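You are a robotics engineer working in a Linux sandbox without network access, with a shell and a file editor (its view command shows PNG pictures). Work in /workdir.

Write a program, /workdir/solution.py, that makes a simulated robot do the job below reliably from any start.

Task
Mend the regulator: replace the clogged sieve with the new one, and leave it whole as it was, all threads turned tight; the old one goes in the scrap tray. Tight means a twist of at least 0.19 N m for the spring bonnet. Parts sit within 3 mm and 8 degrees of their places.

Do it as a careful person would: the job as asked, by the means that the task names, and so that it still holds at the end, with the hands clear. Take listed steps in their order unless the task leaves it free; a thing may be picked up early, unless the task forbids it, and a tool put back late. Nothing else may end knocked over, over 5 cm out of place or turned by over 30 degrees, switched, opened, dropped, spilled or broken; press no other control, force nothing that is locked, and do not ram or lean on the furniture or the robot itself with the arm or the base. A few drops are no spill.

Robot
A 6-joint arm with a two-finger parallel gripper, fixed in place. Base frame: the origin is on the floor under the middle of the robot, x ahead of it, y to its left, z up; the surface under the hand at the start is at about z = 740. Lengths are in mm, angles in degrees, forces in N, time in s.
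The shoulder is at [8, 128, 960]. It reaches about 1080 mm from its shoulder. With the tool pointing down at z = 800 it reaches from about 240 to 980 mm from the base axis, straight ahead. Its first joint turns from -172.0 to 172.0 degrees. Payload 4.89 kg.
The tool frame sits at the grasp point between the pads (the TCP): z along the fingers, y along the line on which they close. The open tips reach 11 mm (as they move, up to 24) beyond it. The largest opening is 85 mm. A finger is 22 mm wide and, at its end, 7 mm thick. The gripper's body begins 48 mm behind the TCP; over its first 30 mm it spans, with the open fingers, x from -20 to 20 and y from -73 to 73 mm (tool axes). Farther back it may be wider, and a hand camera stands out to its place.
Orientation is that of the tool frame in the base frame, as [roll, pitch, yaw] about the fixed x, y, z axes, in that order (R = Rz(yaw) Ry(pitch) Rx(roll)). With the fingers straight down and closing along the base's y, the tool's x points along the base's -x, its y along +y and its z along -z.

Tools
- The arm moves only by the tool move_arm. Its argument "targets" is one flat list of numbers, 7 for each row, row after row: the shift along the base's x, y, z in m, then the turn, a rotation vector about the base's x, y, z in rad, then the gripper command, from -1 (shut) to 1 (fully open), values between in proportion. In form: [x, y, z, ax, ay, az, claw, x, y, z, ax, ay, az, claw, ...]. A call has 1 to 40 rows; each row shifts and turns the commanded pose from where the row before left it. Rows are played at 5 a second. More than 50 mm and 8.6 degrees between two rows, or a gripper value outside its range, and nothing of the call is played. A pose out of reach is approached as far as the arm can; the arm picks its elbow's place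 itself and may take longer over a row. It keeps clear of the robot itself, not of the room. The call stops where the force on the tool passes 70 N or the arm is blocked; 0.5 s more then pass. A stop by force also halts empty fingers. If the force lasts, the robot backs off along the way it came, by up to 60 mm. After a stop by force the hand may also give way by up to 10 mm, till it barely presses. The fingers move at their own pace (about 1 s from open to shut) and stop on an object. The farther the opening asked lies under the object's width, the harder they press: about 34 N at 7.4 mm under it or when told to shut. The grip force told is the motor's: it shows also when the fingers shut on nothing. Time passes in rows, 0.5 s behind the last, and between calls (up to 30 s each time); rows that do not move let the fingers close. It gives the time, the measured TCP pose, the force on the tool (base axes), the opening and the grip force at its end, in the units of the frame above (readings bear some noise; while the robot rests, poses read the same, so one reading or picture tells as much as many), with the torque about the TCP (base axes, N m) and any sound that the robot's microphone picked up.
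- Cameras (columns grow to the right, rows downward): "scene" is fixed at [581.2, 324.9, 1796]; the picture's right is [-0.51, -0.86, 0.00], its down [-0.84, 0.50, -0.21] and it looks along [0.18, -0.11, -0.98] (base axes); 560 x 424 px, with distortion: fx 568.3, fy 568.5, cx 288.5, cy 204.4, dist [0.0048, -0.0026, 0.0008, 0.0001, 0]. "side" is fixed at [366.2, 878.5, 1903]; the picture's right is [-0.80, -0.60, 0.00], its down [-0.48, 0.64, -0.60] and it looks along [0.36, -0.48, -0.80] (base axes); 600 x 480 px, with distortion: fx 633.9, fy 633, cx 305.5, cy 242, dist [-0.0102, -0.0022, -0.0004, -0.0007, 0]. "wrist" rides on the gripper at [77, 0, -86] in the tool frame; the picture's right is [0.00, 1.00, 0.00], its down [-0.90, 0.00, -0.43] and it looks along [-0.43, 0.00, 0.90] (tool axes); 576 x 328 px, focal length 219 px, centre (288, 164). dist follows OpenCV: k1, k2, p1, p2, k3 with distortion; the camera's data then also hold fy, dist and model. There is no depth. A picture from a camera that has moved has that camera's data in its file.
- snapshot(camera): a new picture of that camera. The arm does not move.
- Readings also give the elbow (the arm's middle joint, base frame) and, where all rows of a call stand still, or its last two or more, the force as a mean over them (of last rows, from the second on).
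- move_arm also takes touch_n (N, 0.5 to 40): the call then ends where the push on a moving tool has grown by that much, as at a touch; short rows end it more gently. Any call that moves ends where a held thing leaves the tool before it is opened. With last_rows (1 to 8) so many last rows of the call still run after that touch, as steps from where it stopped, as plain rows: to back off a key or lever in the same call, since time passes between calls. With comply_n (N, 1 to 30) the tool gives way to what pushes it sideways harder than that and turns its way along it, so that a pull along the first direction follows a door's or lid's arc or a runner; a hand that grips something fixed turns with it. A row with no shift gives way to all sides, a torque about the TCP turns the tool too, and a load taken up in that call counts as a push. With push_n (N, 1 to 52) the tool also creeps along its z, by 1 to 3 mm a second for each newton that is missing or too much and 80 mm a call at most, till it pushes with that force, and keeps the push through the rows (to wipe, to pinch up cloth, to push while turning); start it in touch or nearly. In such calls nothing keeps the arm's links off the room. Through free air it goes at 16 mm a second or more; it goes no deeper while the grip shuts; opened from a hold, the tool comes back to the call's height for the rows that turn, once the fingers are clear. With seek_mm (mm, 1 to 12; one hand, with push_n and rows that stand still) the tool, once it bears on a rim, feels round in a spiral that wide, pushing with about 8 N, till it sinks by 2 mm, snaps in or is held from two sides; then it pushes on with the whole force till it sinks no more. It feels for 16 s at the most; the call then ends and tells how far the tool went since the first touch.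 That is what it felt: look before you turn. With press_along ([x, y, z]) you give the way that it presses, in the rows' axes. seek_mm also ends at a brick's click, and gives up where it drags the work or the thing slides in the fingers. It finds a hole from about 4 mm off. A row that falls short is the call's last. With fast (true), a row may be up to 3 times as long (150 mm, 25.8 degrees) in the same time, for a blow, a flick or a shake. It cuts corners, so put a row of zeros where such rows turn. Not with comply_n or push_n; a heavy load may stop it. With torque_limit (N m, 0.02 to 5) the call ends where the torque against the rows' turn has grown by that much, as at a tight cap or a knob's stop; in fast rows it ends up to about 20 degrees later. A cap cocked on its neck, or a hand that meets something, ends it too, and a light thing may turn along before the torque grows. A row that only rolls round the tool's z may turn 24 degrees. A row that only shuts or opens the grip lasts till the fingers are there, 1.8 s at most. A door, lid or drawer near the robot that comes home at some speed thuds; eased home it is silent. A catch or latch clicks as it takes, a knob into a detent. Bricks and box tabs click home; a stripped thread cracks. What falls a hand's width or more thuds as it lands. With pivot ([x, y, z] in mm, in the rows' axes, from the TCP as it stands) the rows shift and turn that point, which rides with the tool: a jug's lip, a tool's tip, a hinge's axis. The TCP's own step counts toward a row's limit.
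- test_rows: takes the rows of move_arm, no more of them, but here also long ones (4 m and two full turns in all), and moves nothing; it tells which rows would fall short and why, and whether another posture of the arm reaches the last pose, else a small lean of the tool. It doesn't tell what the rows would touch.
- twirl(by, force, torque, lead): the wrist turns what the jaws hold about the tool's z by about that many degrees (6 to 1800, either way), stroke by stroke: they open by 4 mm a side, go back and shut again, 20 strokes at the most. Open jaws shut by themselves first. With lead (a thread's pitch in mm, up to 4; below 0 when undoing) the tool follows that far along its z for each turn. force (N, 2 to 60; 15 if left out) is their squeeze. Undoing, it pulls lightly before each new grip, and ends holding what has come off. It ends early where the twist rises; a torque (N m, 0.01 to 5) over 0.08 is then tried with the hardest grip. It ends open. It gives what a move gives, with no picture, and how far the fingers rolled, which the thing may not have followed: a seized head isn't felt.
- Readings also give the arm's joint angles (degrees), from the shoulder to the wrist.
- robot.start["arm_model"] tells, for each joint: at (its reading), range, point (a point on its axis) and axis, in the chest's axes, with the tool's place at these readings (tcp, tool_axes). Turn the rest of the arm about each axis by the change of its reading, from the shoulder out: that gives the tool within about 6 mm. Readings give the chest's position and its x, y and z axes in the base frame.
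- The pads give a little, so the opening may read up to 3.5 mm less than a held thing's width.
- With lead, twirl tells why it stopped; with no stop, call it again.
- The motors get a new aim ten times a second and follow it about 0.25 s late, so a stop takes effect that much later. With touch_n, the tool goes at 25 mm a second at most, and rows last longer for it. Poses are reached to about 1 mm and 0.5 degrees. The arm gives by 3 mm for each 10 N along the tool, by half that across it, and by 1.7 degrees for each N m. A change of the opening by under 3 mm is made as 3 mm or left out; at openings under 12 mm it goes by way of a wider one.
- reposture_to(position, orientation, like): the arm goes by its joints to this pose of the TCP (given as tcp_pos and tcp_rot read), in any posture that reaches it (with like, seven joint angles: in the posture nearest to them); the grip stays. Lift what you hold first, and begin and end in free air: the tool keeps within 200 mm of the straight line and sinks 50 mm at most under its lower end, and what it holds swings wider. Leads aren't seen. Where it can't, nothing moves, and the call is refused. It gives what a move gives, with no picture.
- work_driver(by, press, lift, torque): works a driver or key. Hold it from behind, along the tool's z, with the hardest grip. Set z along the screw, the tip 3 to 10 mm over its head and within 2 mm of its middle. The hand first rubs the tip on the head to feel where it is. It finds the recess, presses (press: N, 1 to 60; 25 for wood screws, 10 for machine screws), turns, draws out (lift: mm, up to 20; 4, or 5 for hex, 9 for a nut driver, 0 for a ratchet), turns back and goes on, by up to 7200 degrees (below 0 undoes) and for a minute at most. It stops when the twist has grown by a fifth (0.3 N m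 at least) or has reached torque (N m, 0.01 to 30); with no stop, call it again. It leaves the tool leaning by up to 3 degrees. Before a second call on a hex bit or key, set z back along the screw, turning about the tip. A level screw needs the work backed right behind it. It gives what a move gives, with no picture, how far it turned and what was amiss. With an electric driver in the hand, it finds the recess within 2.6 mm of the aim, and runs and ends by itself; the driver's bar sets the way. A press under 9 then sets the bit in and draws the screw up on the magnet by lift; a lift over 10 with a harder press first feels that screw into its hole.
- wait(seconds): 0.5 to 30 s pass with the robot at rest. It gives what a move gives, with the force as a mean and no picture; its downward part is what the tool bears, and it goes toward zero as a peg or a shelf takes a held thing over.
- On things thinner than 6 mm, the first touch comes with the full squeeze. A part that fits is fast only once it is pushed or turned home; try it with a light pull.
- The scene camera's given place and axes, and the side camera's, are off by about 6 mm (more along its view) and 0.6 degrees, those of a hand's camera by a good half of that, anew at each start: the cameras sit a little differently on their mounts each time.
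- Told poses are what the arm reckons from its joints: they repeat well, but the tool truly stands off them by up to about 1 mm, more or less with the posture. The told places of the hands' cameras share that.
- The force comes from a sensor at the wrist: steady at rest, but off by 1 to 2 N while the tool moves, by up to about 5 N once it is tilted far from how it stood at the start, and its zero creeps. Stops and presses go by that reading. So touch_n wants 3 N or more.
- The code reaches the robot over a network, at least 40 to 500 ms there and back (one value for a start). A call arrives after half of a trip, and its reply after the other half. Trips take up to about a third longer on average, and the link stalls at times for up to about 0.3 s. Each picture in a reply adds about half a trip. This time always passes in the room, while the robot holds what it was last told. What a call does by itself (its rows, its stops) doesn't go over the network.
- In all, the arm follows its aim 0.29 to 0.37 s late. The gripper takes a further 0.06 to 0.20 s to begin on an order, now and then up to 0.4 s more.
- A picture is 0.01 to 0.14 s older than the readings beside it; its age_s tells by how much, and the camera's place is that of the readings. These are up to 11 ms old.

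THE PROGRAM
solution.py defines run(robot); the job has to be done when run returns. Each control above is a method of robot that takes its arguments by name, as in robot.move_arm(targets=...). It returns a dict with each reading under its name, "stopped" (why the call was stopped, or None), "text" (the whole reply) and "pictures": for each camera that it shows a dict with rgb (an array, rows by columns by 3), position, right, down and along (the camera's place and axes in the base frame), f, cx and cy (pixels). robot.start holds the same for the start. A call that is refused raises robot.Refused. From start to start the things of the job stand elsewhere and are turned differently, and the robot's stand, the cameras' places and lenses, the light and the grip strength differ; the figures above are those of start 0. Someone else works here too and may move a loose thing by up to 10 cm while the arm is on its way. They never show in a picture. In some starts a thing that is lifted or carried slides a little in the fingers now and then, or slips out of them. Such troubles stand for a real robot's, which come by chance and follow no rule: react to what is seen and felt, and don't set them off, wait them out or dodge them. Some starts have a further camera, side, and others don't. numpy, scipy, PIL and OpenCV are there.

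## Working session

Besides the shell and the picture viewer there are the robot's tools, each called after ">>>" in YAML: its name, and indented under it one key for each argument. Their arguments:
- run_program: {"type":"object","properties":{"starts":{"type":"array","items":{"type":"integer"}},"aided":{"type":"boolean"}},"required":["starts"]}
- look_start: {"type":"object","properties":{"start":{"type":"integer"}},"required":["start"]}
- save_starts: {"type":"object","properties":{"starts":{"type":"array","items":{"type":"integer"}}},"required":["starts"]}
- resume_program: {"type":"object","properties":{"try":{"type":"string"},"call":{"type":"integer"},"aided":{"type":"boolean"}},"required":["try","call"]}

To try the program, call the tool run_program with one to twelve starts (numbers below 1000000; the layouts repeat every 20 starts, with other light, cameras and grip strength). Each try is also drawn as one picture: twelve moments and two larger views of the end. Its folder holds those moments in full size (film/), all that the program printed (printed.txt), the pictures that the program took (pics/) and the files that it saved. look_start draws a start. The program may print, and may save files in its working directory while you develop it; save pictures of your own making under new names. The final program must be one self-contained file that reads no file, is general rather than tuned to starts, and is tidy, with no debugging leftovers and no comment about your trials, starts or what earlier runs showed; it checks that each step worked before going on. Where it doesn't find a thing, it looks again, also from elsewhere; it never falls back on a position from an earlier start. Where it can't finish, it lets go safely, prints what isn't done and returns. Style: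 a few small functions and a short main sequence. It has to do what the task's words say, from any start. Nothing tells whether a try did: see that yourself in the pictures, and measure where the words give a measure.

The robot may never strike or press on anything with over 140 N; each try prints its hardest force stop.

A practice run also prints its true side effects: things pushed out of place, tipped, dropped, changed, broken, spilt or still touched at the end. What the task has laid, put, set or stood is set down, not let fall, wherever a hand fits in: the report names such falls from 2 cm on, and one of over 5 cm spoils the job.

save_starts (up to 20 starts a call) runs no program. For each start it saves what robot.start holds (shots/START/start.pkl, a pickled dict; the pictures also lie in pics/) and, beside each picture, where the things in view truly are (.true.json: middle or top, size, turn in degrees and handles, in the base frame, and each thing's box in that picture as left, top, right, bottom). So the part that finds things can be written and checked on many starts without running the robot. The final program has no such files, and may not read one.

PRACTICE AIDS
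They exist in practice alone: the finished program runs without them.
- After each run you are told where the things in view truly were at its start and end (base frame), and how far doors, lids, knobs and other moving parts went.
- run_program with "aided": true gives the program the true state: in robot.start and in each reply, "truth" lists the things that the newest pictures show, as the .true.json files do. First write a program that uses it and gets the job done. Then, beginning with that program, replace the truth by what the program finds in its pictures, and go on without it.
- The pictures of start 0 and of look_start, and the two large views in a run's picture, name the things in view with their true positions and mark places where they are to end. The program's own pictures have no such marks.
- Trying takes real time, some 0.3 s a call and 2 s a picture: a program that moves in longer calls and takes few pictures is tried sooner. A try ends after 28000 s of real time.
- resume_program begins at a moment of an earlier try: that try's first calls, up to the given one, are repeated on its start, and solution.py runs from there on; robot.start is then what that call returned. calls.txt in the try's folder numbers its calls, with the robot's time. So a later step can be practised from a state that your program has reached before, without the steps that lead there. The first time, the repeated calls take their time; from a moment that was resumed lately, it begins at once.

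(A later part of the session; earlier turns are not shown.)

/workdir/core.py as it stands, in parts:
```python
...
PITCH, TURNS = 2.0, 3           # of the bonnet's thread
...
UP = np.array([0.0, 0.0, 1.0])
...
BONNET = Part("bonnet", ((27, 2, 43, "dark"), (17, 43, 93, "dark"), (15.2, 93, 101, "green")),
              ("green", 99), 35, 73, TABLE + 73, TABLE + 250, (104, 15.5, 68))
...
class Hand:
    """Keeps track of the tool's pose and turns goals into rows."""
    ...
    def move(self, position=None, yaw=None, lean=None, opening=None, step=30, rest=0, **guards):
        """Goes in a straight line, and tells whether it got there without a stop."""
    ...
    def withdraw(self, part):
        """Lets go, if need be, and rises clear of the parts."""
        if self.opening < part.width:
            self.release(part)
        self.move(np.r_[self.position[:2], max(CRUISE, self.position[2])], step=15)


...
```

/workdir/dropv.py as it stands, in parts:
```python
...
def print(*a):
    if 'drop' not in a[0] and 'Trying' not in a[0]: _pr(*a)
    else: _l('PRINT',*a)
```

```bash
cd /workdir && for r in 050_start720 051_start8113 051_start8104; do echo == $r; tail -16 runs/$r/calls.txt | tr '\n' ';'; echo; done
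cat > probe.py <<'EOF'


def run(robot):
    hand = Hand(robot)
    hand.opening = BONNET.width - 9
    def show(tag):
        r = hand.reading
        shot = robot.snapshot(camera="wrist")
        b = [t for t in shot.get("truth", []) if t["name"] == "spring bonnet"]
        extra = {k: v for k, v in b[0].items() if k in ("turn", "turn_deg", "yaw", "foot_top_z")} if b else None
        if tag == "start":
            print(b)
        print(tag, "yaw %.1f" % hand.yaw, "rot", r["tcp_rot"][2], "T", r["wrist_torque"][2], "Fz", r["contact_force"][2], "g", r["grip_force"], extra)
    show("start")
    hand.move(lean=0)
    hand.move(hand.position - PITCH / 2 * 120 / 180 * UP, -30, rest=3)
    show("stroke")
    for yaw in (-45, -55, -65, -70, -75, -80, -84, -88, -92, -96, -100, -104, -108, -112, -116):
        hand.move(hand.position - (hand.yaw - yaw) / 180 * UP, yaw=yaw, rest=3)
        show("on")
        if hand.reading["wrist_torque"][2] > 0.6:
            break
    for _ in range(8):
        hand.move(yaw=hand.yaw + 3, rest=3)
        show("back")
    hand.withdraw(BONNET)
EOF
cat core.py probe.py > solution.py
```

```text
== 050_start720
250 590.7 s move_arm;251 593.9 s move_arm;252 595.7 s move_arm;253 597.0 s move_arm;254 600.0 s move_arm;255 602.2 s move_arm;256 605.4 s move_arm;257 607.4 s move_arm;258 609.3 s move_arm;259 611.7 s move_arm;260 617.3 s move_arm;261 617.7 s snapshot;262 621.1 s move_arm;263 621.5 s snapshot;264 625.0 s move_arm;265 625.3 s snapshot;
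== 051_start8113
239 491.2 s move_arm;240 493.2 s move_arm;241 494.1 s move_arm;242 496.9 s move_arm;243 499.3 s move_arm;244 502.2 s move_arm;245 503.9 s move_arm;246 505.7 s move_arm;247 507.2 s move_arm;248 509.1 s move_arm;249 515.1 s move_arm;250 515.2 s snapshot;251 518.2 s move_arm;252 518.3 s snapshot;253 521.1 s move_arm;254 521.2 s snapshot;
== 051_start8104
229 482.6 s move_arm;230 485.5 s move_arm;231 487.6 s move_arm;232 488.6 s move_arm;233 491.4 s move_arm;234 494.2 s move_arm;235 497.2 s move_arm;236 499.1 s move_arm;237 500.7 s move_arm;238 502.8 s move_arm;239 508.2 s move_arm;240 508.4 s snapshot;241 511.5 s move_arm;242 511.7 s snapshot;243 514.7 s move_arm;244 514.8 s snapshot;
```

>>> resume_program:
  try: "049_start700"
  call: 238
  aided: true

```text
start 700: the program ran to its end; ended at 593 s after 52 calls; force stops 0; side effects: none; picture: runs/054_start700/film.png
truly, at the start (base frame, mm): new sieve middle [849.0, 489.0, 762.0], turned -90.0 degrees; spring bonnet middle [780.0, 290.0, 865.0], turned -90.0 degrees; scrap top [750.0, 10.0, 744.0], turned -90.0 degrees
truly, at the end (base frame, mm): spring bonnet middle [780.0, 290.0, 865.0], turned -93.0 degrees; clogged sieve middle [749.0, 12.0, 766.0], turned -90.0 degrees; scrap top [750.0, 10.0, 744.0], turned -90.0 degrees; scrap tray middle [750.0, 10.0, 755.0], turned -90.0 degrees; regulator leaflet middle [1121.0, 325.0, 873.0], turned -89.0 degrees
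[{'name': 'spring bonnet', 'centre': [780.0, 290.0, 866.0], 'size': [57.0, 57.0, 104.0], 'yaw': 91.0, 'tilt': 0, 'foot_top_z': [814.0, 918.0]}]
start yaw 90.2 rot -89.8 T 0.0 Fz -0.3 g 23.1 {'yaw': 91.0, 'foot_top_z': [814.0, 918.0]}
stroke yaw -30.0 rot 149.8 T 0.04 Fz -0.4 g 23.0 {'yaw': -30.0, 'foot_top_z': [813.0, 917.0]}
on yaw -45.0 rot 135.0 T 0.06 Fz -0.3 g 23.1 {'yaw': -44.0, 'foot_top_z': [813.0, 917.0]}
on yaw -55.0 rot 124.7 T 0.04 Fz -0.2 g 23.5 {'yaw': -55.0, 'foot_top_z': [813.0, 917.0]}
on yaw -65.0 rot 114.7 T 0.04 Fz 1.6 g 23.3 {'yaw': -65.0, 'foot_top_z': [813.0, 917.0]}
on yaw -70.0 rot 109.7 T 0.04 Fz -0.1 g 23.5 {'yaw': -70.0, 'foot_top_z': [813.0, 917.0]}
on yaw -75.0 rot 104.7 T 0.04 Fz 0.2 g 22.6 {'yaw': -75.0, 'foot_top_z': [813.0, 917.0]}
on yaw -80.0 rot 99.8 T 0.08 Fz 0.1 g 23.4 {'yaw': -80.0, 'foot_top_z': [813.0, 917.0]}
on yaw -84.0 rot 96.0 T 0.15 Fz -0.1 g 23.2 {'yaw': -83.0, 'foot_top_z': [813.0, 917.0]}
on yaw -88.0 rot 91.9 T 0.19 Fz 0.0 g 23.2 {'yaw': -88.0, 'foot_top_z': [813.0, 917.0]}
on yaw -92.0 rot 88.2 T 0.22 Fz -0.4 g 22.6 {'yaw': -91.0, 'foot_top_z': [813.0, 917.0]}
on yaw -96.0 rot 84.4 T 0.28 Fz 0.3 g 23.1 {'yaw': -95.0, 'foot_top_z': [813.0, 917.0]}
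on yaw -100.0 rot 80.5 T 0.34 Fz 0.3 g 23.1 {'yaw': -99.0, 'foot_top_z': [813.0, 917.0]}
on yaw -104.0 rot 76.4 T 0.37 Fz -0.4 g 23.6 {'yaw': -103.0, 'foot_top_z': [813.0, 917.0]}
on yaw -108.0 rot 72.6 T 0.5 Fz -0.4 g 23.6 {'yaw': -105.0, 'foot_top_z': [813.0, 917.0]}
on yaw -112.0 rot 68.6 T 0.47 Fz 0.0 g 24.5 {'yaw': -105.0, 'foot_top_z': [813.0, 917.0]}
on yaw -116.0 rot 64.3 T 0.39 Fz 0.0 g 25.8 {'yaw': -105.0, 'foot_top_z': [813.0, 917.0]}
back yaw -113.0 rot 66.3 T -0.21 Fz 0.2 g 25.5 {'yaw': -105.0, 'foot_top_z': [813.0, 917.0]}
back yaw -110.0 rot 69.3 T -0.2 Fz 0.5 g 24.9 {'yaw': -105.0, 'foot_top_z': [813.0, 917.0]}
back yaw -107.0 rot 72.5 T -0.14 Fz 0.4 g 23.9 {'yaw': -105.0, 'foot_top_z': [813.0, 917.0]}
back yaw -104.0 rot 75.2 T -0.33 Fz 0.0 g 23.4 {'yaw': -105.0, 'foot_top_z': [813.0, 917.0]}
back yaw -101.0 rot 77.9 T -0.35 Fz -0.2 g 22.9 {'yaw': -102.0, 'foot_top_z': [813.0, 917.0]}
back yaw -98.0 rot 80.8 T -0.35 Fz 0.1 g 23.4 {'yaw': -99.0, 'foot_top_z': [813.0, 917.0]}
back yaw -95.0 rot 83.7 T -0.33 Fz -0.1 g 23.0 {'yaw': -97.0, 'foot_top_z': [813.0, 917.0]}
back yaw -92.0 rot 87.2 T -0.28 Fz -0.4 g 22.8 {'yaw': -93.0, 'foot_top_z': [813.0, 917.0]}
```

>>> resume_program:
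  try: "050_start720"
  call: 255
  aided: true

```text
start 720: the program ran to its end; ended at 672 s after 52 calls; force stops 0; side effects: none; picture: runs/055_start720/film.png
truly, at the start (base frame, mm): new sieve middle [849.0, 489.0, 762.0], turned -90.0 degrees; spring bonnet middle [780.0, 290.0, 865.0], turned -90.0 degrees; scrap top [750.0, 10.0, 744.0], turned -90.0 degrees
truly, at the end (base frame, mm): new sieve middle [781.0, 290.0, 814.0], turned -178.0 degrees; spring bonnet middle [780.0, 290.0, 865.0], turned -66.0 degrees; clogged sieve middle [749.0, 10.0, 766.0], turned -90.0 degrees; scrap top [750.0, 10.0, 744.0], turned -90.0 degrees; scrap tray middle [750.0, 10.0, 755.0], turned -90.0 degrees; regulator leaflet middle [1121.0, 325.0, 873.0], turned -89.0 degrees
[{'name': 'spring bonnet', 'centre': [780.0, 290.0, 866.0], 'size': [57.0, 57.0, 104.0], 'yaw': 90.0, 'tilt': 0, 'foot_top_z': [814.0, 918.0]}]
start yaw 89.8 rot -90.2 T -0.01 Fz 0.6 g 28.2 {'yaw': 90.0, 'foot_top_z': [814.0, 918.0]}
stroke yaw -30.0 rot 150.2 T 0.04 Fz 2.3 g 28.2 {'yaw': -29.0, 'foot_top_z': [813.0, 917.0]}
on yaw -45.0 rot 135.1 T 0.04 Fz 3.1 g 28.2 {'yaw': -45.0, 'foot_top_z': [813.0, 917.0]}
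on yaw -55.0 rot 125.2 T 0.04 Fz 2.4 g 27.8 {'yaw': -54.0, 'foot_top_z': [813.0, 917.0]}
on yaw -65.0 rot 115.3 T 0.08 Fz 3.1 g 27.8 {'yaw': -64.0, 'foot_top_z': [813.0, 917.0]}
on yaw -70.0 rot 110.2 T 0.15 Fz 2.5 g 27.8 {'yaw': -69.0, 'foot_top_z': [813.0, 917.0]}
on yaw -75.0 rot 105.4 T 0.21 Fz 2.5 g 28.5 {'yaw': -74.0, 'foot_top_z': [813.0, 917.0]}
on yaw -80.0 rot 100.4 T 0.28 Fz 2.7 g 28.3 {'yaw': -79.0, 'foot_top_z': [813.0, 917.0]}
on yaw -84.0 rot 96.3 T 0.32 Fz 2.7 g 28.4 {'yaw': -83.0, 'foot_top_z': [813.0, 917.0]}
on yaw -88.0 rot 92.5 T 0.35 Fz 2.7 g 27.9 {'yaw': -87.0, 'foot_top_z': [813.0, 917.0]}
on yaw -92.0 rot 88.7 T 0.43 Fz 2.1 g 28.2 {'yaw': -90.0, 'foot_top_z': [813.0, 917.0]}
on yaw -96.0 rot 85.1 T 0.6 Fz 0.7 g 29.7 {'yaw': -90.0, 'foot_top_z': [813.0, 917.0]}
on yaw -100.0 rot 80.9 T 0.51 Fz 0.2 g 30.7 {'yaw': -90.0, 'foot_top_z': [813.0, 917.0]}
on yaw -104.0 rot 76.8 T 0.44 Fz 0.3 g 31.4 {'yaw': -90.0, 'foot_top_z': [813.0, 917.0]}
on yaw -108.0 rot 72.4 T 0.33 Fz 0.4 g 31.5 {'yaw': -90.0, 'foot_top_z': [813.0, 917.0]}
on yaw -112.0 rot 68.5 T 0.28 Fz 0.6 g 30.2 {'yaw': -90.0, 'foot_top_z': [813.0, 917.0]}
on yaw -116.0 rot 64.1 T 0.19 Fz -0.2 g 29.1 {'yaw': -90.0, 'foot_top_z': [813.0, 917.0]}
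back yaw -113.0 rot 66.2 T -0.36 Fz 0.4 g 29.6 {'yaw': -88.0, 'foot_top_z': [813.0, 917.0]}
back yaw -110.0 rot 69.1 T -0.34 Fz -0.3 g 29.8 {'yaw': -85.0, 'foot_top_z': [813.0, 917.0]}
back yaw -107.0 rot 72.5 T -0.3 Fz 0.6 g 29.3 {'yaw': -82.0, 'foot_top_z': [813.0, 917.0]}
back yaw -104.0 rot 75.4 T -0.26 Fz 0.8 g 29.9 {'yaw': -79.0, 'foot_top_z': [813.0, 917.0]}
back yaw -101.0 rot 78.3 T -0.22 Fz -0.1 g 29.6 {'yaw': -76.0, 'foot_top_z': [813.0, 917.0]}
back yaw -98.0 rot 81.5 T -0.19 Fz 1.6 g 29.7 {'yaw': -73.0, 'foot_top_z': [813.0, 917.0]}
back yaw -95.0 rot 84.8 T -0.15 Fz 1.9 g 29.4 {'yaw': -69.0, 'foot_top_z': [813.0, 917.0]}
back yaw -92.0 rot 87.7 T -0.11 Fz 2.1 g 29.5 {'yaw': -66.0, 'foot_top_z': [813.0, 917.0]}
```

>>> resume_program:
  try: "051_start8113"
  call: 243
  aided: true

```text
start 8113: the program ran to its end; ended at 551 s after 52 calls; force stops 0; side effects: none; picture: runs/056_start8113/film.png
truly, at the start (base frame, mm): new sieve middle [660.0, 617.0, 762.0], turned 104.0 degrees; spring bonnet middle [730.0, 440.0, 865.0], turned -90.0 degrees; scrap top [700.0, 160.0, 744.0], turned -90.0 degrees; scrap tray middle [700.0, 160.0, 755.0], turned -90.0 degrees
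truly, at the end (base frame, mm): new sieve middle [731.0, 439.0, 814.0], turned -22.0 degrees; spring bonnet middle [730.0, 440.0, 865.0], turned -63.0 degrees; clogged sieve middle [700.0, 159.0, 766.0], turned -90.0 degrees; scrap top [700.0, 160.0, 744.0], turned -90.0 degrees; regulator leaflet middle [951.0, 537.0, 873.0], turned -101.0 degrees; scrap tray middle [700.0, 160.0, 755.0], turned -90.0 degrees
[{'name': 'spring bonnet', 'centre': [730.0, 440.0, 866.0], 'size': [57.0, 57.0, 104.0], 'yaw': 90.0, 'tilt': 0, 'foot_top_z': [814.0, 918.0]}]
start yaw 90.2 rot -89.8 T -0.01 Fz 0.7 g 24.6 {'yaw': 90.0, 'foot_top_z': [814.0, 918.0]}
stroke yaw -30.0 rot 149.8 T 0.03 Fz 1.1 g 24.5 {'yaw': -31.0, 'foot_top_z': [813.0, 917.0]}
on yaw -45.0 rot 134.7 T 0.03 Fz 0.4 g 24.4 {'yaw': -46.0, 'foot_top_z': [813.0, 917.0]}
on yaw -55.0 rot 124.7 T 0.05 Fz 0.4 g 25.4 {'yaw': -56.0, 'foot_top_z': [813.0, 917.0]}
on yaw -65.0 rot 114.9 T 0.15 Fz 1.8 g 24.7 {'yaw': -66.0, 'foot_top_z': [813.0, 917.0]}
on yaw -70.0 rot 109.8 T 0.22 Fz -0.1 g 24.2 {'yaw': -71.0, 'foot_top_z': [813.0, 917.0]}
on yaw -75.0 rot 104.9 T 0.26 Fz -0.2 g 24.0 {'yaw': -75.0, 'foot_top_z': [813.0, 917.0]}
on yaw -80.0 rot 100.3 T 0.32 Fz 0.4 g 24.6 {'yaw': -79.0, 'foot_top_z': [813.0, 917.0]}
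on yaw -84.0 rot 96.4 T 0.33 Fz 0.8 g 24.3 {'yaw': -83.0, 'foot_top_z': [813.0, 917.0]}
on yaw -88.0 rot 92.2 T 0.34 Fz 0.3 g 25.3 {'yaw': -86.0, 'foot_top_z': [813.0, 917.0]}
on yaw -92.0 rot 88.2 T 0.34 Fz 1.0 g 24.6 {'yaw': -86.0, 'foot_top_z': [813.0, 917.0]}
on yaw -96.0 rot 84.6 T 0.28 Fz 0.6 g 25.0 {'yaw': -86.0, 'foot_top_z': [813.0, 917.0]}
on yaw -100.0 rot 80.3 T 0.32 Fz 0.1 g 24.6 {'yaw': -86.0, 'foot_top_z': [813.0, 917.0]}
on yaw -104.0 rot 76.5 T 0.24 Fz 0.3 g 25.2 {'yaw': -86.0, 'foot_top_z': [813.0, 917.0]}
on yaw -108.0 rot 72.0 T 0.14 Fz -0.1 g 25.1 {'yaw': -86.0, 'foot_top_z': [813.0, 917.0]}
on yaw -112.0 rot 68.1 T 0.06 Fz 0.6 g 24.9 {'yaw': -86.0, 'foot_top_z': [813.0, 917.0]}
on yaw -116.0 rot 64.4 T 0.29 Fz 1.1 g 25.0 {'yaw': -86.0, 'foot_top_z': [813.0, 917.0]}
back yaw -113.0 rot 66.1 T -0.36 Fz 0.8 g 24.2 {'yaw': -85.0, 'foot_top_z': [813.0, 917.0]}
back yaw -110.0 rot 69.2 T -0.36 Fz 1.2 g 24.7 {'yaw': -82.0, 'foot_top_z': [813.0, 917.0]}
back yaw -107.0 rot 72.3 T -0.33 Fz 0.5 g 24.5 {'yaw': -78.0, 'foot_top_z': [813.0, 917.0]}
back yaw -104.0 rot 75.3 T -0.3 Fz 0.7 g 24.8 {'yaw': -75.0, 'foot_top_z': [813.0, 917.0]}
back yaw -101.0 rot 78.2 T -0.24 Fz 0.2 g 24.3 {'yaw': -73.0, 'foot_top_z': [813.0, 917.0]}
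back yaw -98.0 rot 81.5 T -0.2 Fz 0.3 g 25.0 {'yaw': -69.0, 'foot_top_z': [813.0, 917.0]}
back yaw -95.0 rot 84.6 T -0.18 Fz 0.6 g 24.4 {'yaw': -66.0, 'foot_top_z': [813.0, 917.0]}
back yaw -92.0 rot 87.4 T -0.15 Fz 0.8 g 24.5 {'yaw': -63.0, 'foot_top_z': [813.0, 917.0]}
```

```bash
cd /workdir && cp core.py solution.py && cmp solution.py runs/051_start8115/solution.py && echo "identical to the tested file"
```

```text
identical to the tested file
```

>>> run_program:
  starts: [91216,91217,91218,91219,91220,91221,91222,91223,91224,91227,91230,91235]

```text
start 91216: the program ran to its end; ended at 568 s after 270 calls; force stops 0; side effects: none; picture: runs/057_start91216/film.png
truly, at the start (base frame, mm): new sieve middle [573.0, 682.0, 762.0], turned -119.0 degrees; spring bonnet middle [680.0, 440.0, 865.0], turned -90.0 degrees; scrap top [650.0, 160.0, 744.0], turned -90.0 degrees; scrap tray middle [650.0, 160.0, 755.0], turned -90.0 degrees
truly, at the end (base frame, mm): new sieve middle [680.0, 440.0, 814.0], turned 113.0 degrees; spring bonnet middle [680.0, 440.0, 865.0], turned -89.0 degrees; clogged sieve middle [651.0, 161.0, 766.0], turned -90.0 degrees; scrap top [650.0, 160.0, 744.0], turned -90.0 degrees; scrap tray middle [650.0, 160.0, 755.0], turned -90.0 degrees; yellow parts bin middle [970.0, -40.0, 770.0], turned -90.0 degrees; regulator leaflet middle [1036.0, 415.0, 873.0], turned -94.0 degrees
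Trying again: the new sieve is no longer where it was.
The regulator is mended.

start 91217: the program ran to its end; ended at 568 s after 265 calls; force stops 0; side effects: none; picture: runs/057_start91217/film.png
truly, at the start (base frame, mm): new sieve middle [766.0, 533.0, 762.0], turned -83.0 degrees; spring bonnet middle [730.0, 340.0, 865.0], turned -90.0 degrees; scrap top [700.0, 60.0, 744.0], turned -90.0 degrees; scrap tray middle [700.0, 60.0, 755.0], turned -90.0 degrees
truly, at the end (base frame, mm): new sieve middle [731.0, 340.0, 814.0], turned 158.0 degrees; spring bonnet middle [730.0, 340.0, 865.0], turned -89.0 degrees; clogged sieve middle [703.0, 57.0, 766.0], turned -90.0 degrees; scrap top [700.0, 60.0, 744.0], turned -90.0 degrees; scrap tray middle [700.0, 60.0, 755.0], turned -90.0 degrees; yellow parts bin middle [1020.0, -140.0, 770.0], turned -90.0 degrees
The regulator is mended.

start 91218: the program ran to its end; ended at 546 s after 232 calls; force stops 0; side effects: none; picture: runs/057_start91218/film.png
truly, at the start (base frame, mm): new sieve middle [751.0, 296.0, 762.0], turned 139.0 degrees; spring bonnet middle [680.0, 190.0, 865.0], turned -90.0 degrees; scrap top [650.0, -90.0, 744.0], turned -90.0 degrees
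truly, at the end (base frame, mm): new sieve middle [681.0, 190.0, 814.0], turned 138.0 degrees; spring bonnet middle [680.0, 190.0, 865.0], turned -88.0 degrees; clogged sieve middle [650.0, -89.0, 766.0], turned -90.0 degrees; scrap top [650.0, -90.0, 744.0], turned -90.0 degrees; scrap tray middle [650.0, -90.0, 755.0], turned -90.0 degrees; regulator leaflet middle [963.0, 163.0, 873.0], turned -70.0 degrees; yellow parts bin middle [970.0, -290.0, 770.0], turned -90.0 degrees
The regulator is mended.

start 91219: the program ran to its end; ended at 554 s after 249 calls; force stops 0; side effects: none; picture: runs/057_start91219/film.png
truly, at the start (base frame, mm): new sieve middle [442.0, 423.0, 762.0], turned -116.0 degrees; spring bonnet middle [680.0, 390.0, 865.0], turned -90.0 degrees; scrap top [650.0, 110.0, 744.0], turned -90.0 degrees; scrap tray middle [650.0, 110.0, 755.0], turned -90.0 degrees
truly, at the end (base frame, mm): new sieve middle [680.0, 390.0, 814.0], turned -112.0 degrees; spring bonnet middle [680.0, 390.0, 865.0], turned -89.0 degrees; clogged sieve middle [650.0, 111.0, 766.0], turned -90.0 degrees; scrap top [650.0, 110.0, 744.0], turned -90.0 degrees; scrap tray middle [650.0, 110.0, 755.0], turned -90.0 degrees; regulator leaflet middle [945.0, 394.0, 873.0], turned -76.0 degrees; yellow parts bin middle [970.0, -90.0, 770.0], turned -90.0 degrees
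The regulator is mended.

start 91220: the program ran to its end; ended at 548 s after 261 calls; force stops 0; side effects: none; picture: runs/057_start91220/film.png
truly, at the start (base frame, mm): new sieve middle [849.0, 489.0, 762.0], turned -90.0 degrees; spring bonnet middle [780.0, 290.0, 865.0], turned -90.0 degrees; scrap top [750.0, 10.0, 744.0], turned -90.0 degrees
truly, at the end (base frame, mm): new sieve middle [780.0, 290.0, 814.0], turned 161.0 degrees; spring bonnet middle [780.0, 290.0, 865.0], turned -90.0 degrees; clogged sieve middle [750.0, 10.0, 766.0], turned -90.0 degrees; scrap top [750.0, 10.0, 744.0], turned -90.0 degrees; scrap tray middle [750.0, 10.0, 755.0], turned -90.0 degrees; yellow parts bin middle [1070.0, -190.0, 770.0], turned -90.0 degrees
The regulator is mended.

start 91221: the program ran to its end; ended at 518 s after 254 calls; force stops 0; side effects: none; picture: runs/057_start91221/film.png
truly, at the start (base frame, mm): new sieve middle [737.0, 724.0, 762.0], turned -175.0 degrees; spring bonnet middle [730.0, 440.0, 865.0], turned -90.0 degrees; scrap top [700.0, 160.0, 744.0], turned -90.0 degrees
truly, at the end (base frame, mm): new sieve middle [730.0, 440.0, 814.0], turned 68.0 degrees; spring bonnet middle [730.0, 440.0, 865.0], turned -88.0 degrees; clogged sieve middle [701.0, 160.0, 766.0], turned -90.0 degrees; scrap top [700.0, 160.0, 744.0], turned -90.0 degrees; scrap tray middle [700.0, 160.0, 755.0], turned -90.0 degrees; yellow parts bin middle [1020.0, -40.0, 770.0], turned -90.0 degrees
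The regulator is mended.

start 91222: the program ran to its end; ended at 490 s after 244 calls; force stops 0; side effects: none; picture: runs/057_start91222/film.png
truly, at the start (base frame, mm): new sieve middle [634.0, 567.0, 762.0], turned -115.0 degrees; spring bonnet middle [680.0, 390.0, 865.0], turned -90.0 degrees; scrap top [650.0, 110.0, 744.0], turned -90.0 degrees
truly, at the end (base frame, mm): new sieve middle [680.0, 389.0, 814.0], turned -115.0 degrees; spring bonnet middle [680.0, 390.0, 865.0], turned -88.0 degrees; clogged sieve middle [649.0, 110.0, 766.0], turned -90.0 degrees; scrap top [650.0, 110.0, 744.0], turned -90.0 degrees; scrap tray middle [650.0, 110.0, 755.0], turned -90.0 degrees; yellow parts bin middle [970.0, -90.0, 770.0], turned -90.0 degrees
The regulator is mended.

start 91223: the program ran to its end; ended at 469 s after 233 calls; force stops 0; side effects: none; picture: runs/057_start91223/film.png
truly, at the start (base frame, mm): new sieve middle [539.0, 440.0, 762.0], turned -80.0 degrees; spring bonnet middle [680.0, 290.0, 865.0], turned -90.0 degrees; scrap top [650.0, 10.0, 744.0], turned -90.0 degrees; scrap tray middle [650.0, 10.0, 755.0], turned -90.0 degrees
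truly, at the end (base frame, mm): new sieve middle [680.0, 290.0, 814.0], turned -81.0 degrees; spring bonnet middle [680.0, 290.0, 865.0], turned -89.0 degrees; clogged sieve middle [649.0, 11.0, 766.0], turned -90.0 degrees; scrap top [650.0, 10.0, 744.0], turned -90.0 degrees; scrap tray middle [650.0, 10.0, 755.0], turned -90.0 degrees; yellow parts bin middle [970.0, -190.0, 770.0], turned -90.0 degrees; regulator leaflet middle [919.0, 371.0, 873.0], turned -102.0 degrees
The regulator is mended.

start 91224: the program ran to its end; ended at 493 s after 244 calls; force stops 0; side effects: none; picture: runs/057_start91224/film.png
truly, at the start (base frame, mm): new sieve middle [688.0, 526.0, 762.0], turned -65.0 degrees; spring bonnet middle [730.0, 390.0, 865.0], turned -90.0 degrees; scrap top [700.0, 110.0, 744.0], turned -90.0 degrees; scrap tray middle [700.0, 110.0, 755.0], turned -90.0 degrees
truly, at the end (base frame, mm): new sieve middle [730.0, 390.0, 814.0], turned -69.0 degrees; spring bonnet middle [730.0, 390.0, 865.0], turned -89.0 degrees; clogged sieve middle [701.0, 111.0, 766.0], turned -90.0 degrees; scrap top [700.0, 110.0, 744.0], turned -90.0 degrees; scrap tray middle [700.0, 110.0, 755.0], turned -90.0 degrees; regulator leaflet middle [947.0, 415.0, 873.0], turned -103.0 degrees; yellow parts bin middle [1020.0, -90.0, 770.0], turned -90.0 degrees
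The regulator is mended.

start 91227: the program ran to its end; ended at 535 s after 248 calls; force stops 0; side effects: none; picture: runs/057_start91227/film.png
truly, at the start (base frame, mm): new sieve middle [766.0, 602.0, 762.0], turned -114.0 degrees; spring bonnet middle [730.0, 290.0, 865.0], turned -90.0 degrees; scrap top [700.0, 10.0, 744.0], turned -90.0 degrees
truly, at the end (base frame, mm): new sieve middle [730.0, 290.0, 814.0], turned 153.0 degrees; spring bonnet middle [730.0, 290.0, 865.0], turned -88.0 degrees; clogged sieve middle [699.0, 10.0, 766.0], turned -90.0 degrees; scrap top [700.0, 10.0, 744.0], turned -90.0 degrees; scrap tray middle [700.0, 10.0, 755.0], turned -90.0 degrees; yellow parts bin middle [1020.0, -190.0, 770.0], turned -90.0 degrees
The regulator is mended.

start 91230: the program ran to its end; ended at 465 s after 201 calls; force stops 0; side effects: none; picture: runs/057_start91230/film.png
truly, at the start (base frame, mm): new sieve middle [633.0, 781.0, 762.0], turned 168.0 degrees; spring bonnet middle [680.0, 490.0, 865.0], turned -90.0 degrees; scrap top [650.0, 210.0, 744.0], turned -90.0 degrees
truly, at the end (base frame, mm): 
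Trying again: stopped in row 9: the held thing left the tool; the commanded pose is now the measured one.
Could not lift out the valve: the valve is not to be seen.
Could not lift out the valve: the valve is not to be seen.
Not done: lift out the valve, scrap the clogged sieve, put in the new sieve, put back the valve, screw the bonnet on tight, see that the clogged sieve is still in the tray.

start 91235: the program ran to its end; ended at 545 s after 258 calls; force stops 0; side effects: none; picture: runs/057_start91235/film.png
truly, at the start (base frame, mm): new sieve middle [789.0, 584.0, 762.0], turned -143.0 degrees; spring bonnet middle [680.0, 440.0, 865.0], turned -90.0 degrees; scrap top [650.0, 160.0, 744.0], turned -90.0 degrees
truly, at the end (base frame, mm): new sieve middle [680.0, 440.0, 814.0], turned 132.0 degrees; spring bonnet middle [680.0, 440.0, 865.0], turned -90.0 degrees; clogged sieve middle [650.0, 160.0, 766.0], turned -90.0 degrees; scrap top [650.0, 160.0, 744.0], turned -90.0 degrees; scrap tray middle [650.0, 160.0, 755.0], turned -90.0 degrees; yellow parts bin middle [970.0, -40.0, 770.0], turned -90.0 degrees
The regulator is mended.
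```

View /workdir/runs/057_start91230/film.png

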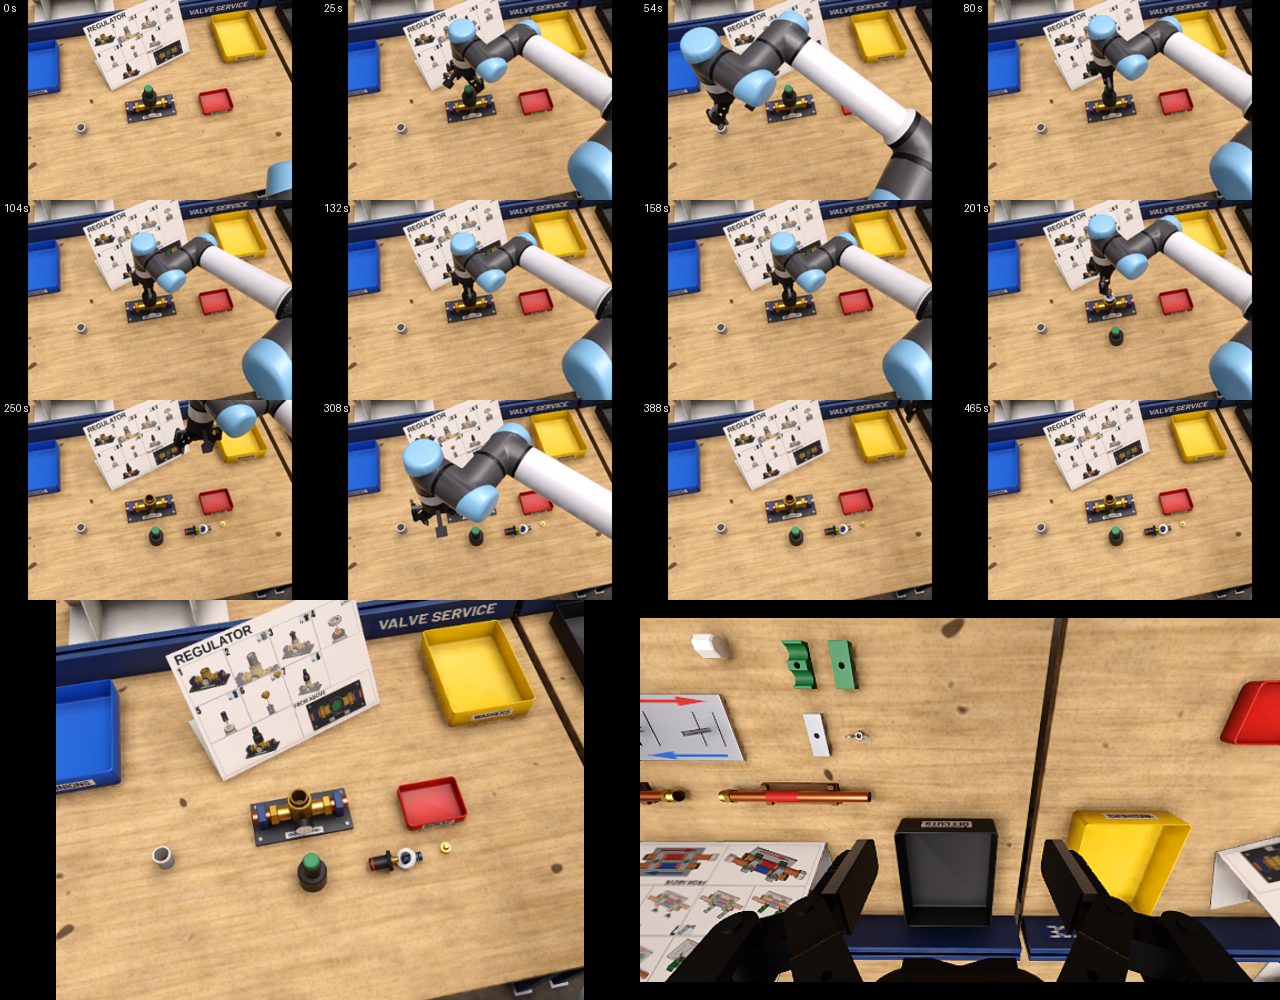

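```bash
cd /workdir && sed -n 95,135p runs/057_start91230/calls.txt | tr '\n' ';'; echo; ls runs/057_start91230/pics | grep png | tr '\n' ' '
```

```text
95 206.2 s snapshot;96 209.0 s move_arm;97 211.4 s move_arm;98 211.8 s snapshot;99 214.5 s move_arm;100 216.7 s move_arm;101 222.3 s move_arm;102 222.7 s snapshot;103 225.2 s move_arm;104 227.6 s move_arm;105 230.5 s move_arm;106 232.0 s move_arm;107 233.5 s move_arm;108 236.8 s move_arm;109 238.2 s move_arm;110 238.6 s snapshot;111 242.0 s move_arm;112 242.4 s snapshot;113 245.3 s move_arm;114 246.8 s move_arm;115 247.2 s snapshot;116 250.1 s move_arm;117 250.6 s snapshot;118 254.5 s move_arm;119 254.9 s snapshot;120 259.5 s move_arm;121 259.8 s snapshot;122 263.2 s move_arm;123 263.7 s snapshot;124 269.7 s move_arm;125 270.1 s snapshot;126 273.8 s move_arm;127 274.2 s snapshot;128 277.6 s move_arm;129 278.0 s snapshot;130 284.4 s move_arm;131 284.8 s snapshot;132 291.8 s move_arm;133 292.3 s snapshot;134 299.7 s move_arm;135 300.1 s snapshot;
000_scene.png 000_side.png 000_wrist.png 004_wrist.png 006_wrist.png 010_wrist.png 013_wrist.png 016_wrist.png 019_wrist.png 021_wrist.png 024_wrist.png 026_wrist.png 030_wrist.png 034_wrist.png 036_wrist.png 041_wrist.png 043_wrist.png 046_wrist.png 050_wrist.png 055_wrist.png 113_wrist.png 116_wrist.png 120_wrist.png 122_wrist.png 126_wrist.png 130_wrist.png 140_wrist.png 142_wrist.png 145_wrist.png 148_wrist.png 150_wrist.png 152_wrist.png 154_wrist.png 157_wrist.png 159_wrist.png 162_wrist.png 164_wrist.png 166_wrist.png 169_wrist.png 171_wrist.png 173_wrist.png 176_wrist.png 178_wrist.png 180_wrist.png 183_wrist.png 185_wrist.png 187_wrist.png 190_wrist.png 194_wrist.png 196_wrist.png 200_wrist.png 202_wrist.png 204_wrist.png 206_wrist.png 208_wrist.png 211_wrist.png 213_wrist.png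 215_wrist.png 217_wrist.png 220_wrist.png 222_wrist.png 224_wrist.png 226_wrist.png 228_wrist.png 231_wrist.png 233_wrist.png 235_wrist.png 237_wrist.png 239_wrist.png 242_wrist.png 
```

>>> run_program:
  starts: [45600,45601,45602,45603,45604,45605,45606,45607,45608,45609,45610,45611]

```text
start 45600: the program ran to its end; ended at 608 s after 260 calls; force stops 0; side effects: none; picture: runs/058_start45600/film.png
truly, at the start (base frame, mm): new sieve middle [849.0, 489.0, 762.0], turned -90.0 degrees; spring bonnet middle [780.0, 290.0, 865.0], turned -90.0 degrees; scrap top [750.0, 10.0, 744.0], turned -90.0 degrees
truly, at the end (base frame, mm): new sieve middle [780.0, 290.0, 814.0], turned 157.0 degrees; spring bonnet middle [780.0, 290.0, 865.0], turned -88.0 degrees; clogged sieve middle [749.0, 9.0, 766.0], turned -90.0 degrees; scrap top [750.0, 10.0, 744.0], turned -90.0 degrees; scrap tray middle [750.0, 10.0, 755.0], turned -90.0 degrees; yellow parts bin middle [1070.0, -190.0, 770.0], turned -90.0 degrees
The regulator is mended.

start 45601: the program ran to its end; ended at 678 s after 265 calls; force stops 0; side effects: none; picture: runs/058_start45601/film.png
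truly, at the start (base frame, mm): new sieve middle [737.0, 724.0, 762.0], turned -175.0 degrees; spring bonnet middle [730.0, 440.0, 865.0], turned -90.0 degrees; scrap top [700.0, 160.0, 744.0], turned -90.0 degrees
truly, at the end (base frame, mm): new sieve middle [731.0, 440.0, 814.0], turned 60.0 degrees; spring bonnet middle [730.0, 440.0, 865.0], turned -87.0 degrees; clogged sieve middle [699.0, 161.0, 766.0], turned -90.0 degrees; scrap top [700.0, 160.0, 744.0], turned -90.0 degrees; scrap tray middle [700.0, 160.0, 755.0], turned -90.0 degrees; yellow parts bin middle [1020.0, -40.0, 770.0], turned -90.0 degrees
The regulator is mended.

start 45602: the program ran to its end; ended at 502 s after 247 calls; force stops 0; side effects: none; picture: runs/058_start45602/film.png
truly, at the start (base frame, mm): new sieve middle [634.0, 567.0, 762.0], turned -115.0 degrees; spring bonnet middle [680.0, 390.0, 865.0], turned -90.0 degrees; scrap top [650.0, 110.0, 744.0], turned -90.0 degrees
truly, at the end (base frame, mm): new sieve middle [680.0, 390.0, 814.0], turned -111.0 degrees; spring bonnet middle [680.0, 390.0, 865.0], turned -100.0 degrees; clogged sieve middle [651.0, 112.0, 766.0], turned -90.0 degrees; scrap top [650.0, 110.0, 744.0], turned -90.0 degrees; scrap tray middle [650.0, 110.0, 755.0], turned -90.0 degrees; yellow parts bin middle [970.0, -90.0, 770.0], turned -90.0 degrees
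The regulator is mended.

start 45603: the program ran to its end; ended at 509 s after 251 calls; force stops 0; side effects: none; picture: runs/058_start45603/film.png
truly, at the start (base frame, mm): new sieve middle [539.0, 440.0, 762.0], turned -80.0 degrees; spring bonnet middle [680.0, 290.0, 865.0], turned -90.0 degrees; scrap top [650.0, 10.0, 744.0], turned -90.0 degrees
truly, at the end (base frame, mm): new sieve middle [681.0, 290.0, 814.0], turned -82.0 degrees; spring bonnet middle [680.0, 290.0, 865.0], turned -87.0 degrees; clogged sieve middle [649.0, 11.0, 766.0], turned -90.0 degrees; scrap top [650.0, 10.0, 744.0], turned -90.0 degrees; scrap tray middle [650.0, 10.0, 755.0], turned -90.0 degrees; yellow parts bin middle [970.0, -190.0, 770.0], turned -90.0 degrees; regulator leaflet middle [919.0, 371.0, 873.0], turned -102.0 degrees
Trying again: the new sieve is no longer where it was.
The regulator is mended.

start 45604: the program ran to its end; ended at 553 s after 233 calls; force stops 0; side effects: none; picture: runs/058_start45604/film.png
truly, at the start (base frame, mm): new sieve middle [688.0, 526.0, 762.0], turned -65.0 degrees; spring bonnet middle [730.0, 390.0, 865.0], turned -90.0 degrees; scrap top [700.0, 110.0, 744.0], turned -90.0 degrees
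truly, at the end (base frame, mm): new sieve middle [730.0, 390.0, 814.0], turned -68.0 degrees; spring bonnet middle [730.0, 390.0, 865.0], turned -90.0 degrees; clogged sieve middle [699.0, 111.0, 766.0], turned -90.0 degrees; scrap top [700.0, 110.0, 744.0], turned -90.0 degrees; scrap tray middle [700.0, 110.0, 755.0], turned -90.0 degrees; regulator leaflet middle [947.0, 415.0, 873.0], turned -103.0 degrees; yellow parts bin middle [1020.0, -90.0, 770.0], turned -90.0 degrees
The regulator is mended.

start 45605: the program ran to its end; ended at 514 s after 247 calls; force stops 0; side effects: none; picture: runs/058_start45605/film.png
truly, at the start (base frame, mm): new sieve middle [712.0, 624.0, 762.0], turned 141.0 degrees; spring bonnet middle [730.0, 390.0, 865.0], turned -90.0 degrees; scrap top [700.0, 110.0, 744.0], turned -90.0 degrees
truly, at the end (base frame, mm): new sieve middle [729.0, 389.0, 814.0], turned 22.0 degrees; spring bonnet middle [730.0, 390.0, 865.0], turned -88.0 degrees; clogged sieve middle [701.0, 109.0, 766.0], turned -90.0 degrees; scrap top [700.0, 110.0, 744.0], turned -90.0 degrees; scrap tray middle [700.0, 110.0, 755.0], turned -90.0 degrees; regulator leaflet middle [971.0, 370.0, 873.0], turned -73.0 degrees; yellow parts bin middle [1020.0, -90.0, 770.0], turned -90.0 degrees
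The regulator is mended.

start 45606: the program ran to its end; ended at 491 s after 248 calls; force stops 0; side effects: none; picture: runs/058_start45606/film.png
truly, at the start (base frame, mm): new sieve middle [483.0, 246.0, 762.0], turned -130.0 degrees; spring bonnet middle [680.0, 290.0, 865.0], turned -90.0 degrees; scrap top [650.0, 10.0, 744.0], turned -90.0 degrees
truly, at the end (base frame, mm): new sieve middle [680.0, 290.0, 814.0], turned -136.0 degrees; spring bonnet middle [680.0, 290.0, 865.0], turned -89.0 degrees; clogged sieve middle [650.0, 10.0, 766.0], turned -90.0 degrees; scrap top [650.0, 10.0, 744.0], turned -90.0 degrees; scrap tray middle [650.0, 10.0, 755.0], turned -90.0 degrees; yellow parts bin middle [970.0, -190.0, 770.0], turned -90.0 degrees; regulator leaflet middle [909.0, 362.0, 873.0], turned -82.0 degrees
The regulator is mended.

start 45607: the program ran to its end; ended at 547 s after 266 calls; force stops 0; side effects: none; picture: runs/058_start45607/film.png
truly, at the start (base frame, mm): new sieve middle [766.0, 602.0, 762.0], turned -114.0 degrees; spring bonnet middle [730.0, 290.0, 865.0], turned -90.0 degrees; scrap top [700.0, 10.0, 744.0], turned -90.0 degrees
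truly, at the end (base frame, mm): new sieve middle [730.0, 290.0, 814.0], turned 136.0 degrees; spring bonnet middle [730.0, 290.0, 865.0], turned -89.0 degrees; clogged sieve middle [701.0, 9.0, 766.0], turned -90.0 degrees; scrap top [700.0, 10.0, 744.0], turned -90.0 degrees; scrap tray middle [700.0, 10.0, 755.0], turned -90.0 degrees; yellow parts bin middle [1020.0, -190.0, 770.0], turned -90.0 degrees
Trying again: the new sieve is no longer where it was.
The regulator is mended.

start 45608: the program ran to its end; ended at 569 s after 274 calls; force stops 0; side effects: none; picture: runs/058_start45608/film.png
truly, at the start (base frame, mm): new sieve middle [573.0, 696.0, 762.0], turned 85.0 degrees; spring bonnet middle [780.0, 340.0, 865.0], turned -90.0 degrees; scrap top [750.0, 60.0, 744.0], turned -90.0 degrees; scrap tray middle [750.0, 60.0, 755.0], turned -90.0 degrees
truly, at the end (base frame, mm): new sieve middle [780.0, 340.0, 814.0], turned -22.0 degrees; spring bonnet middle [780.0, 340.0, 865.0], turned -88.0 degrees; clogged sieve middle [750.0, 60.0, 766.0], turned -90.0 degrees; scrap top [750.0, 60.0, 744.0], turned -90.0 degrees; scrap tray middle [750.0, 60.0, 755.0], turned -90.0 degrees; regulator leaflet middle [1023.0, 337.0, 873.0], turned -77.0 degrees; yellow parts bin middle [1070.0, -140.0, 770.0], turned -90.0 degrees
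Trying again: the fingers missed the new sieve.
The regulator is mended.

start 45609: the program ran to its end; ended at 551 s after 245 calls; force stops 0; side effects: none; picture: runs/058_start45609/film.png
truly, at the start (base frame, mm): new sieve middle [605.0, 608.0, 762.0], turned -44.0 degrees; spring bonnet middle [680.0, 390.0, 865.0], turned -90.0 degrees; scrap top [650.0, 110.0, 744.0], turned -90.0 degrees
truly, at the end (base frame, mm): new sieve middle [680.0, 391.0, 814.0], turned -44.0 degrees; spring bonnet middle [680.0, 390.0, 865.0], turned -88.0 degrees; clogged sieve middle [651.0, 113.0, 766.0], turned -90.0 degrees; scrap top [650.0, 110.0, 744.0], turned -90.0 degrees; scrap tray middle [650.0, 110.0, 755.0], turned -90.0 degrees; regulator leaflet middle [911.0, 401.0, 873.0], turned -78.0 degrees; yellow parts bin middle [970.0, -90.0, 770.0], turned -90.0 degrees
The regulator is mended.

start 45610: the program ran to its end; ended at 598 s after 266 calls; force stops 0; side effects: none; picture: runs/058_start45610/film.png
truly, at the start (base frame, mm): new sieve middle [633.0, 781.0, 762.0], turned 168.0 degrees; spring bonnet middle [680.0, 490.0, 865.0], turned -90.0 degrees; scrap top [650.0, 210.0, 744.0], turned -90.0 degrees
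truly, at the end (base frame, mm): new sieve middle [680.0, 490.0, 814.0], turned 45.0 degrees; spring bonnet middle [680.0, 490.0, 865.0], turned -89.0 degrees; clogged sieve middle [652.0, 210.0, 766.0], turned -90.0 degrees; scrap top [650.0, 210.0, 744.0], turned -90.0 degrees; scrap tray middle [650.0, 210.0, 755.0], turned -90.0 degrees; regulator leaflet middle [962.0, 481.0, 873.0], turned -70.0 degrees; yellow parts bin middle [970.0, 10.0, 770.0], turned -90.0 degrees
The regulator is mended.

start 45611: the program ran to its end; ended at 483 s after 236 calls; force stops 0; side effects: none; picture: runs/058_start45611/film.png
truly, at the start (base frame, mm): new sieve middle [516.0, 395.0, 762.0], turned 5.0 degrees; spring bonnet middle [680.0, 390.0, 865.0], turned -90.0 degrees; scrap top [650.0, 110.0, 744.0], turned -90.0 degrees; scrap tray middle [650.0, 110.0, 755.0], turned -90.0 degrees
truly, at the end (base frame, mm): new sieve middle [680.0, 390.0, 814.0], turned 3.0 degrees; spring bonnet middle [680.0, 390.0, 865.0], turned -88.0 degrees; clogged sieve middle [650.0, 111.0, 766.0], turned -90.0 degrees; scrap top [650.0, 110.0, 744.0], turned -90.0 degrees; scrap tray middle [650.0, 110.0, 755.0], turned -90.0 degrees; yellow parts bin middle [970.0, -90.0, 770.0], turned -90.0 degrees
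The regulator is mended.
```

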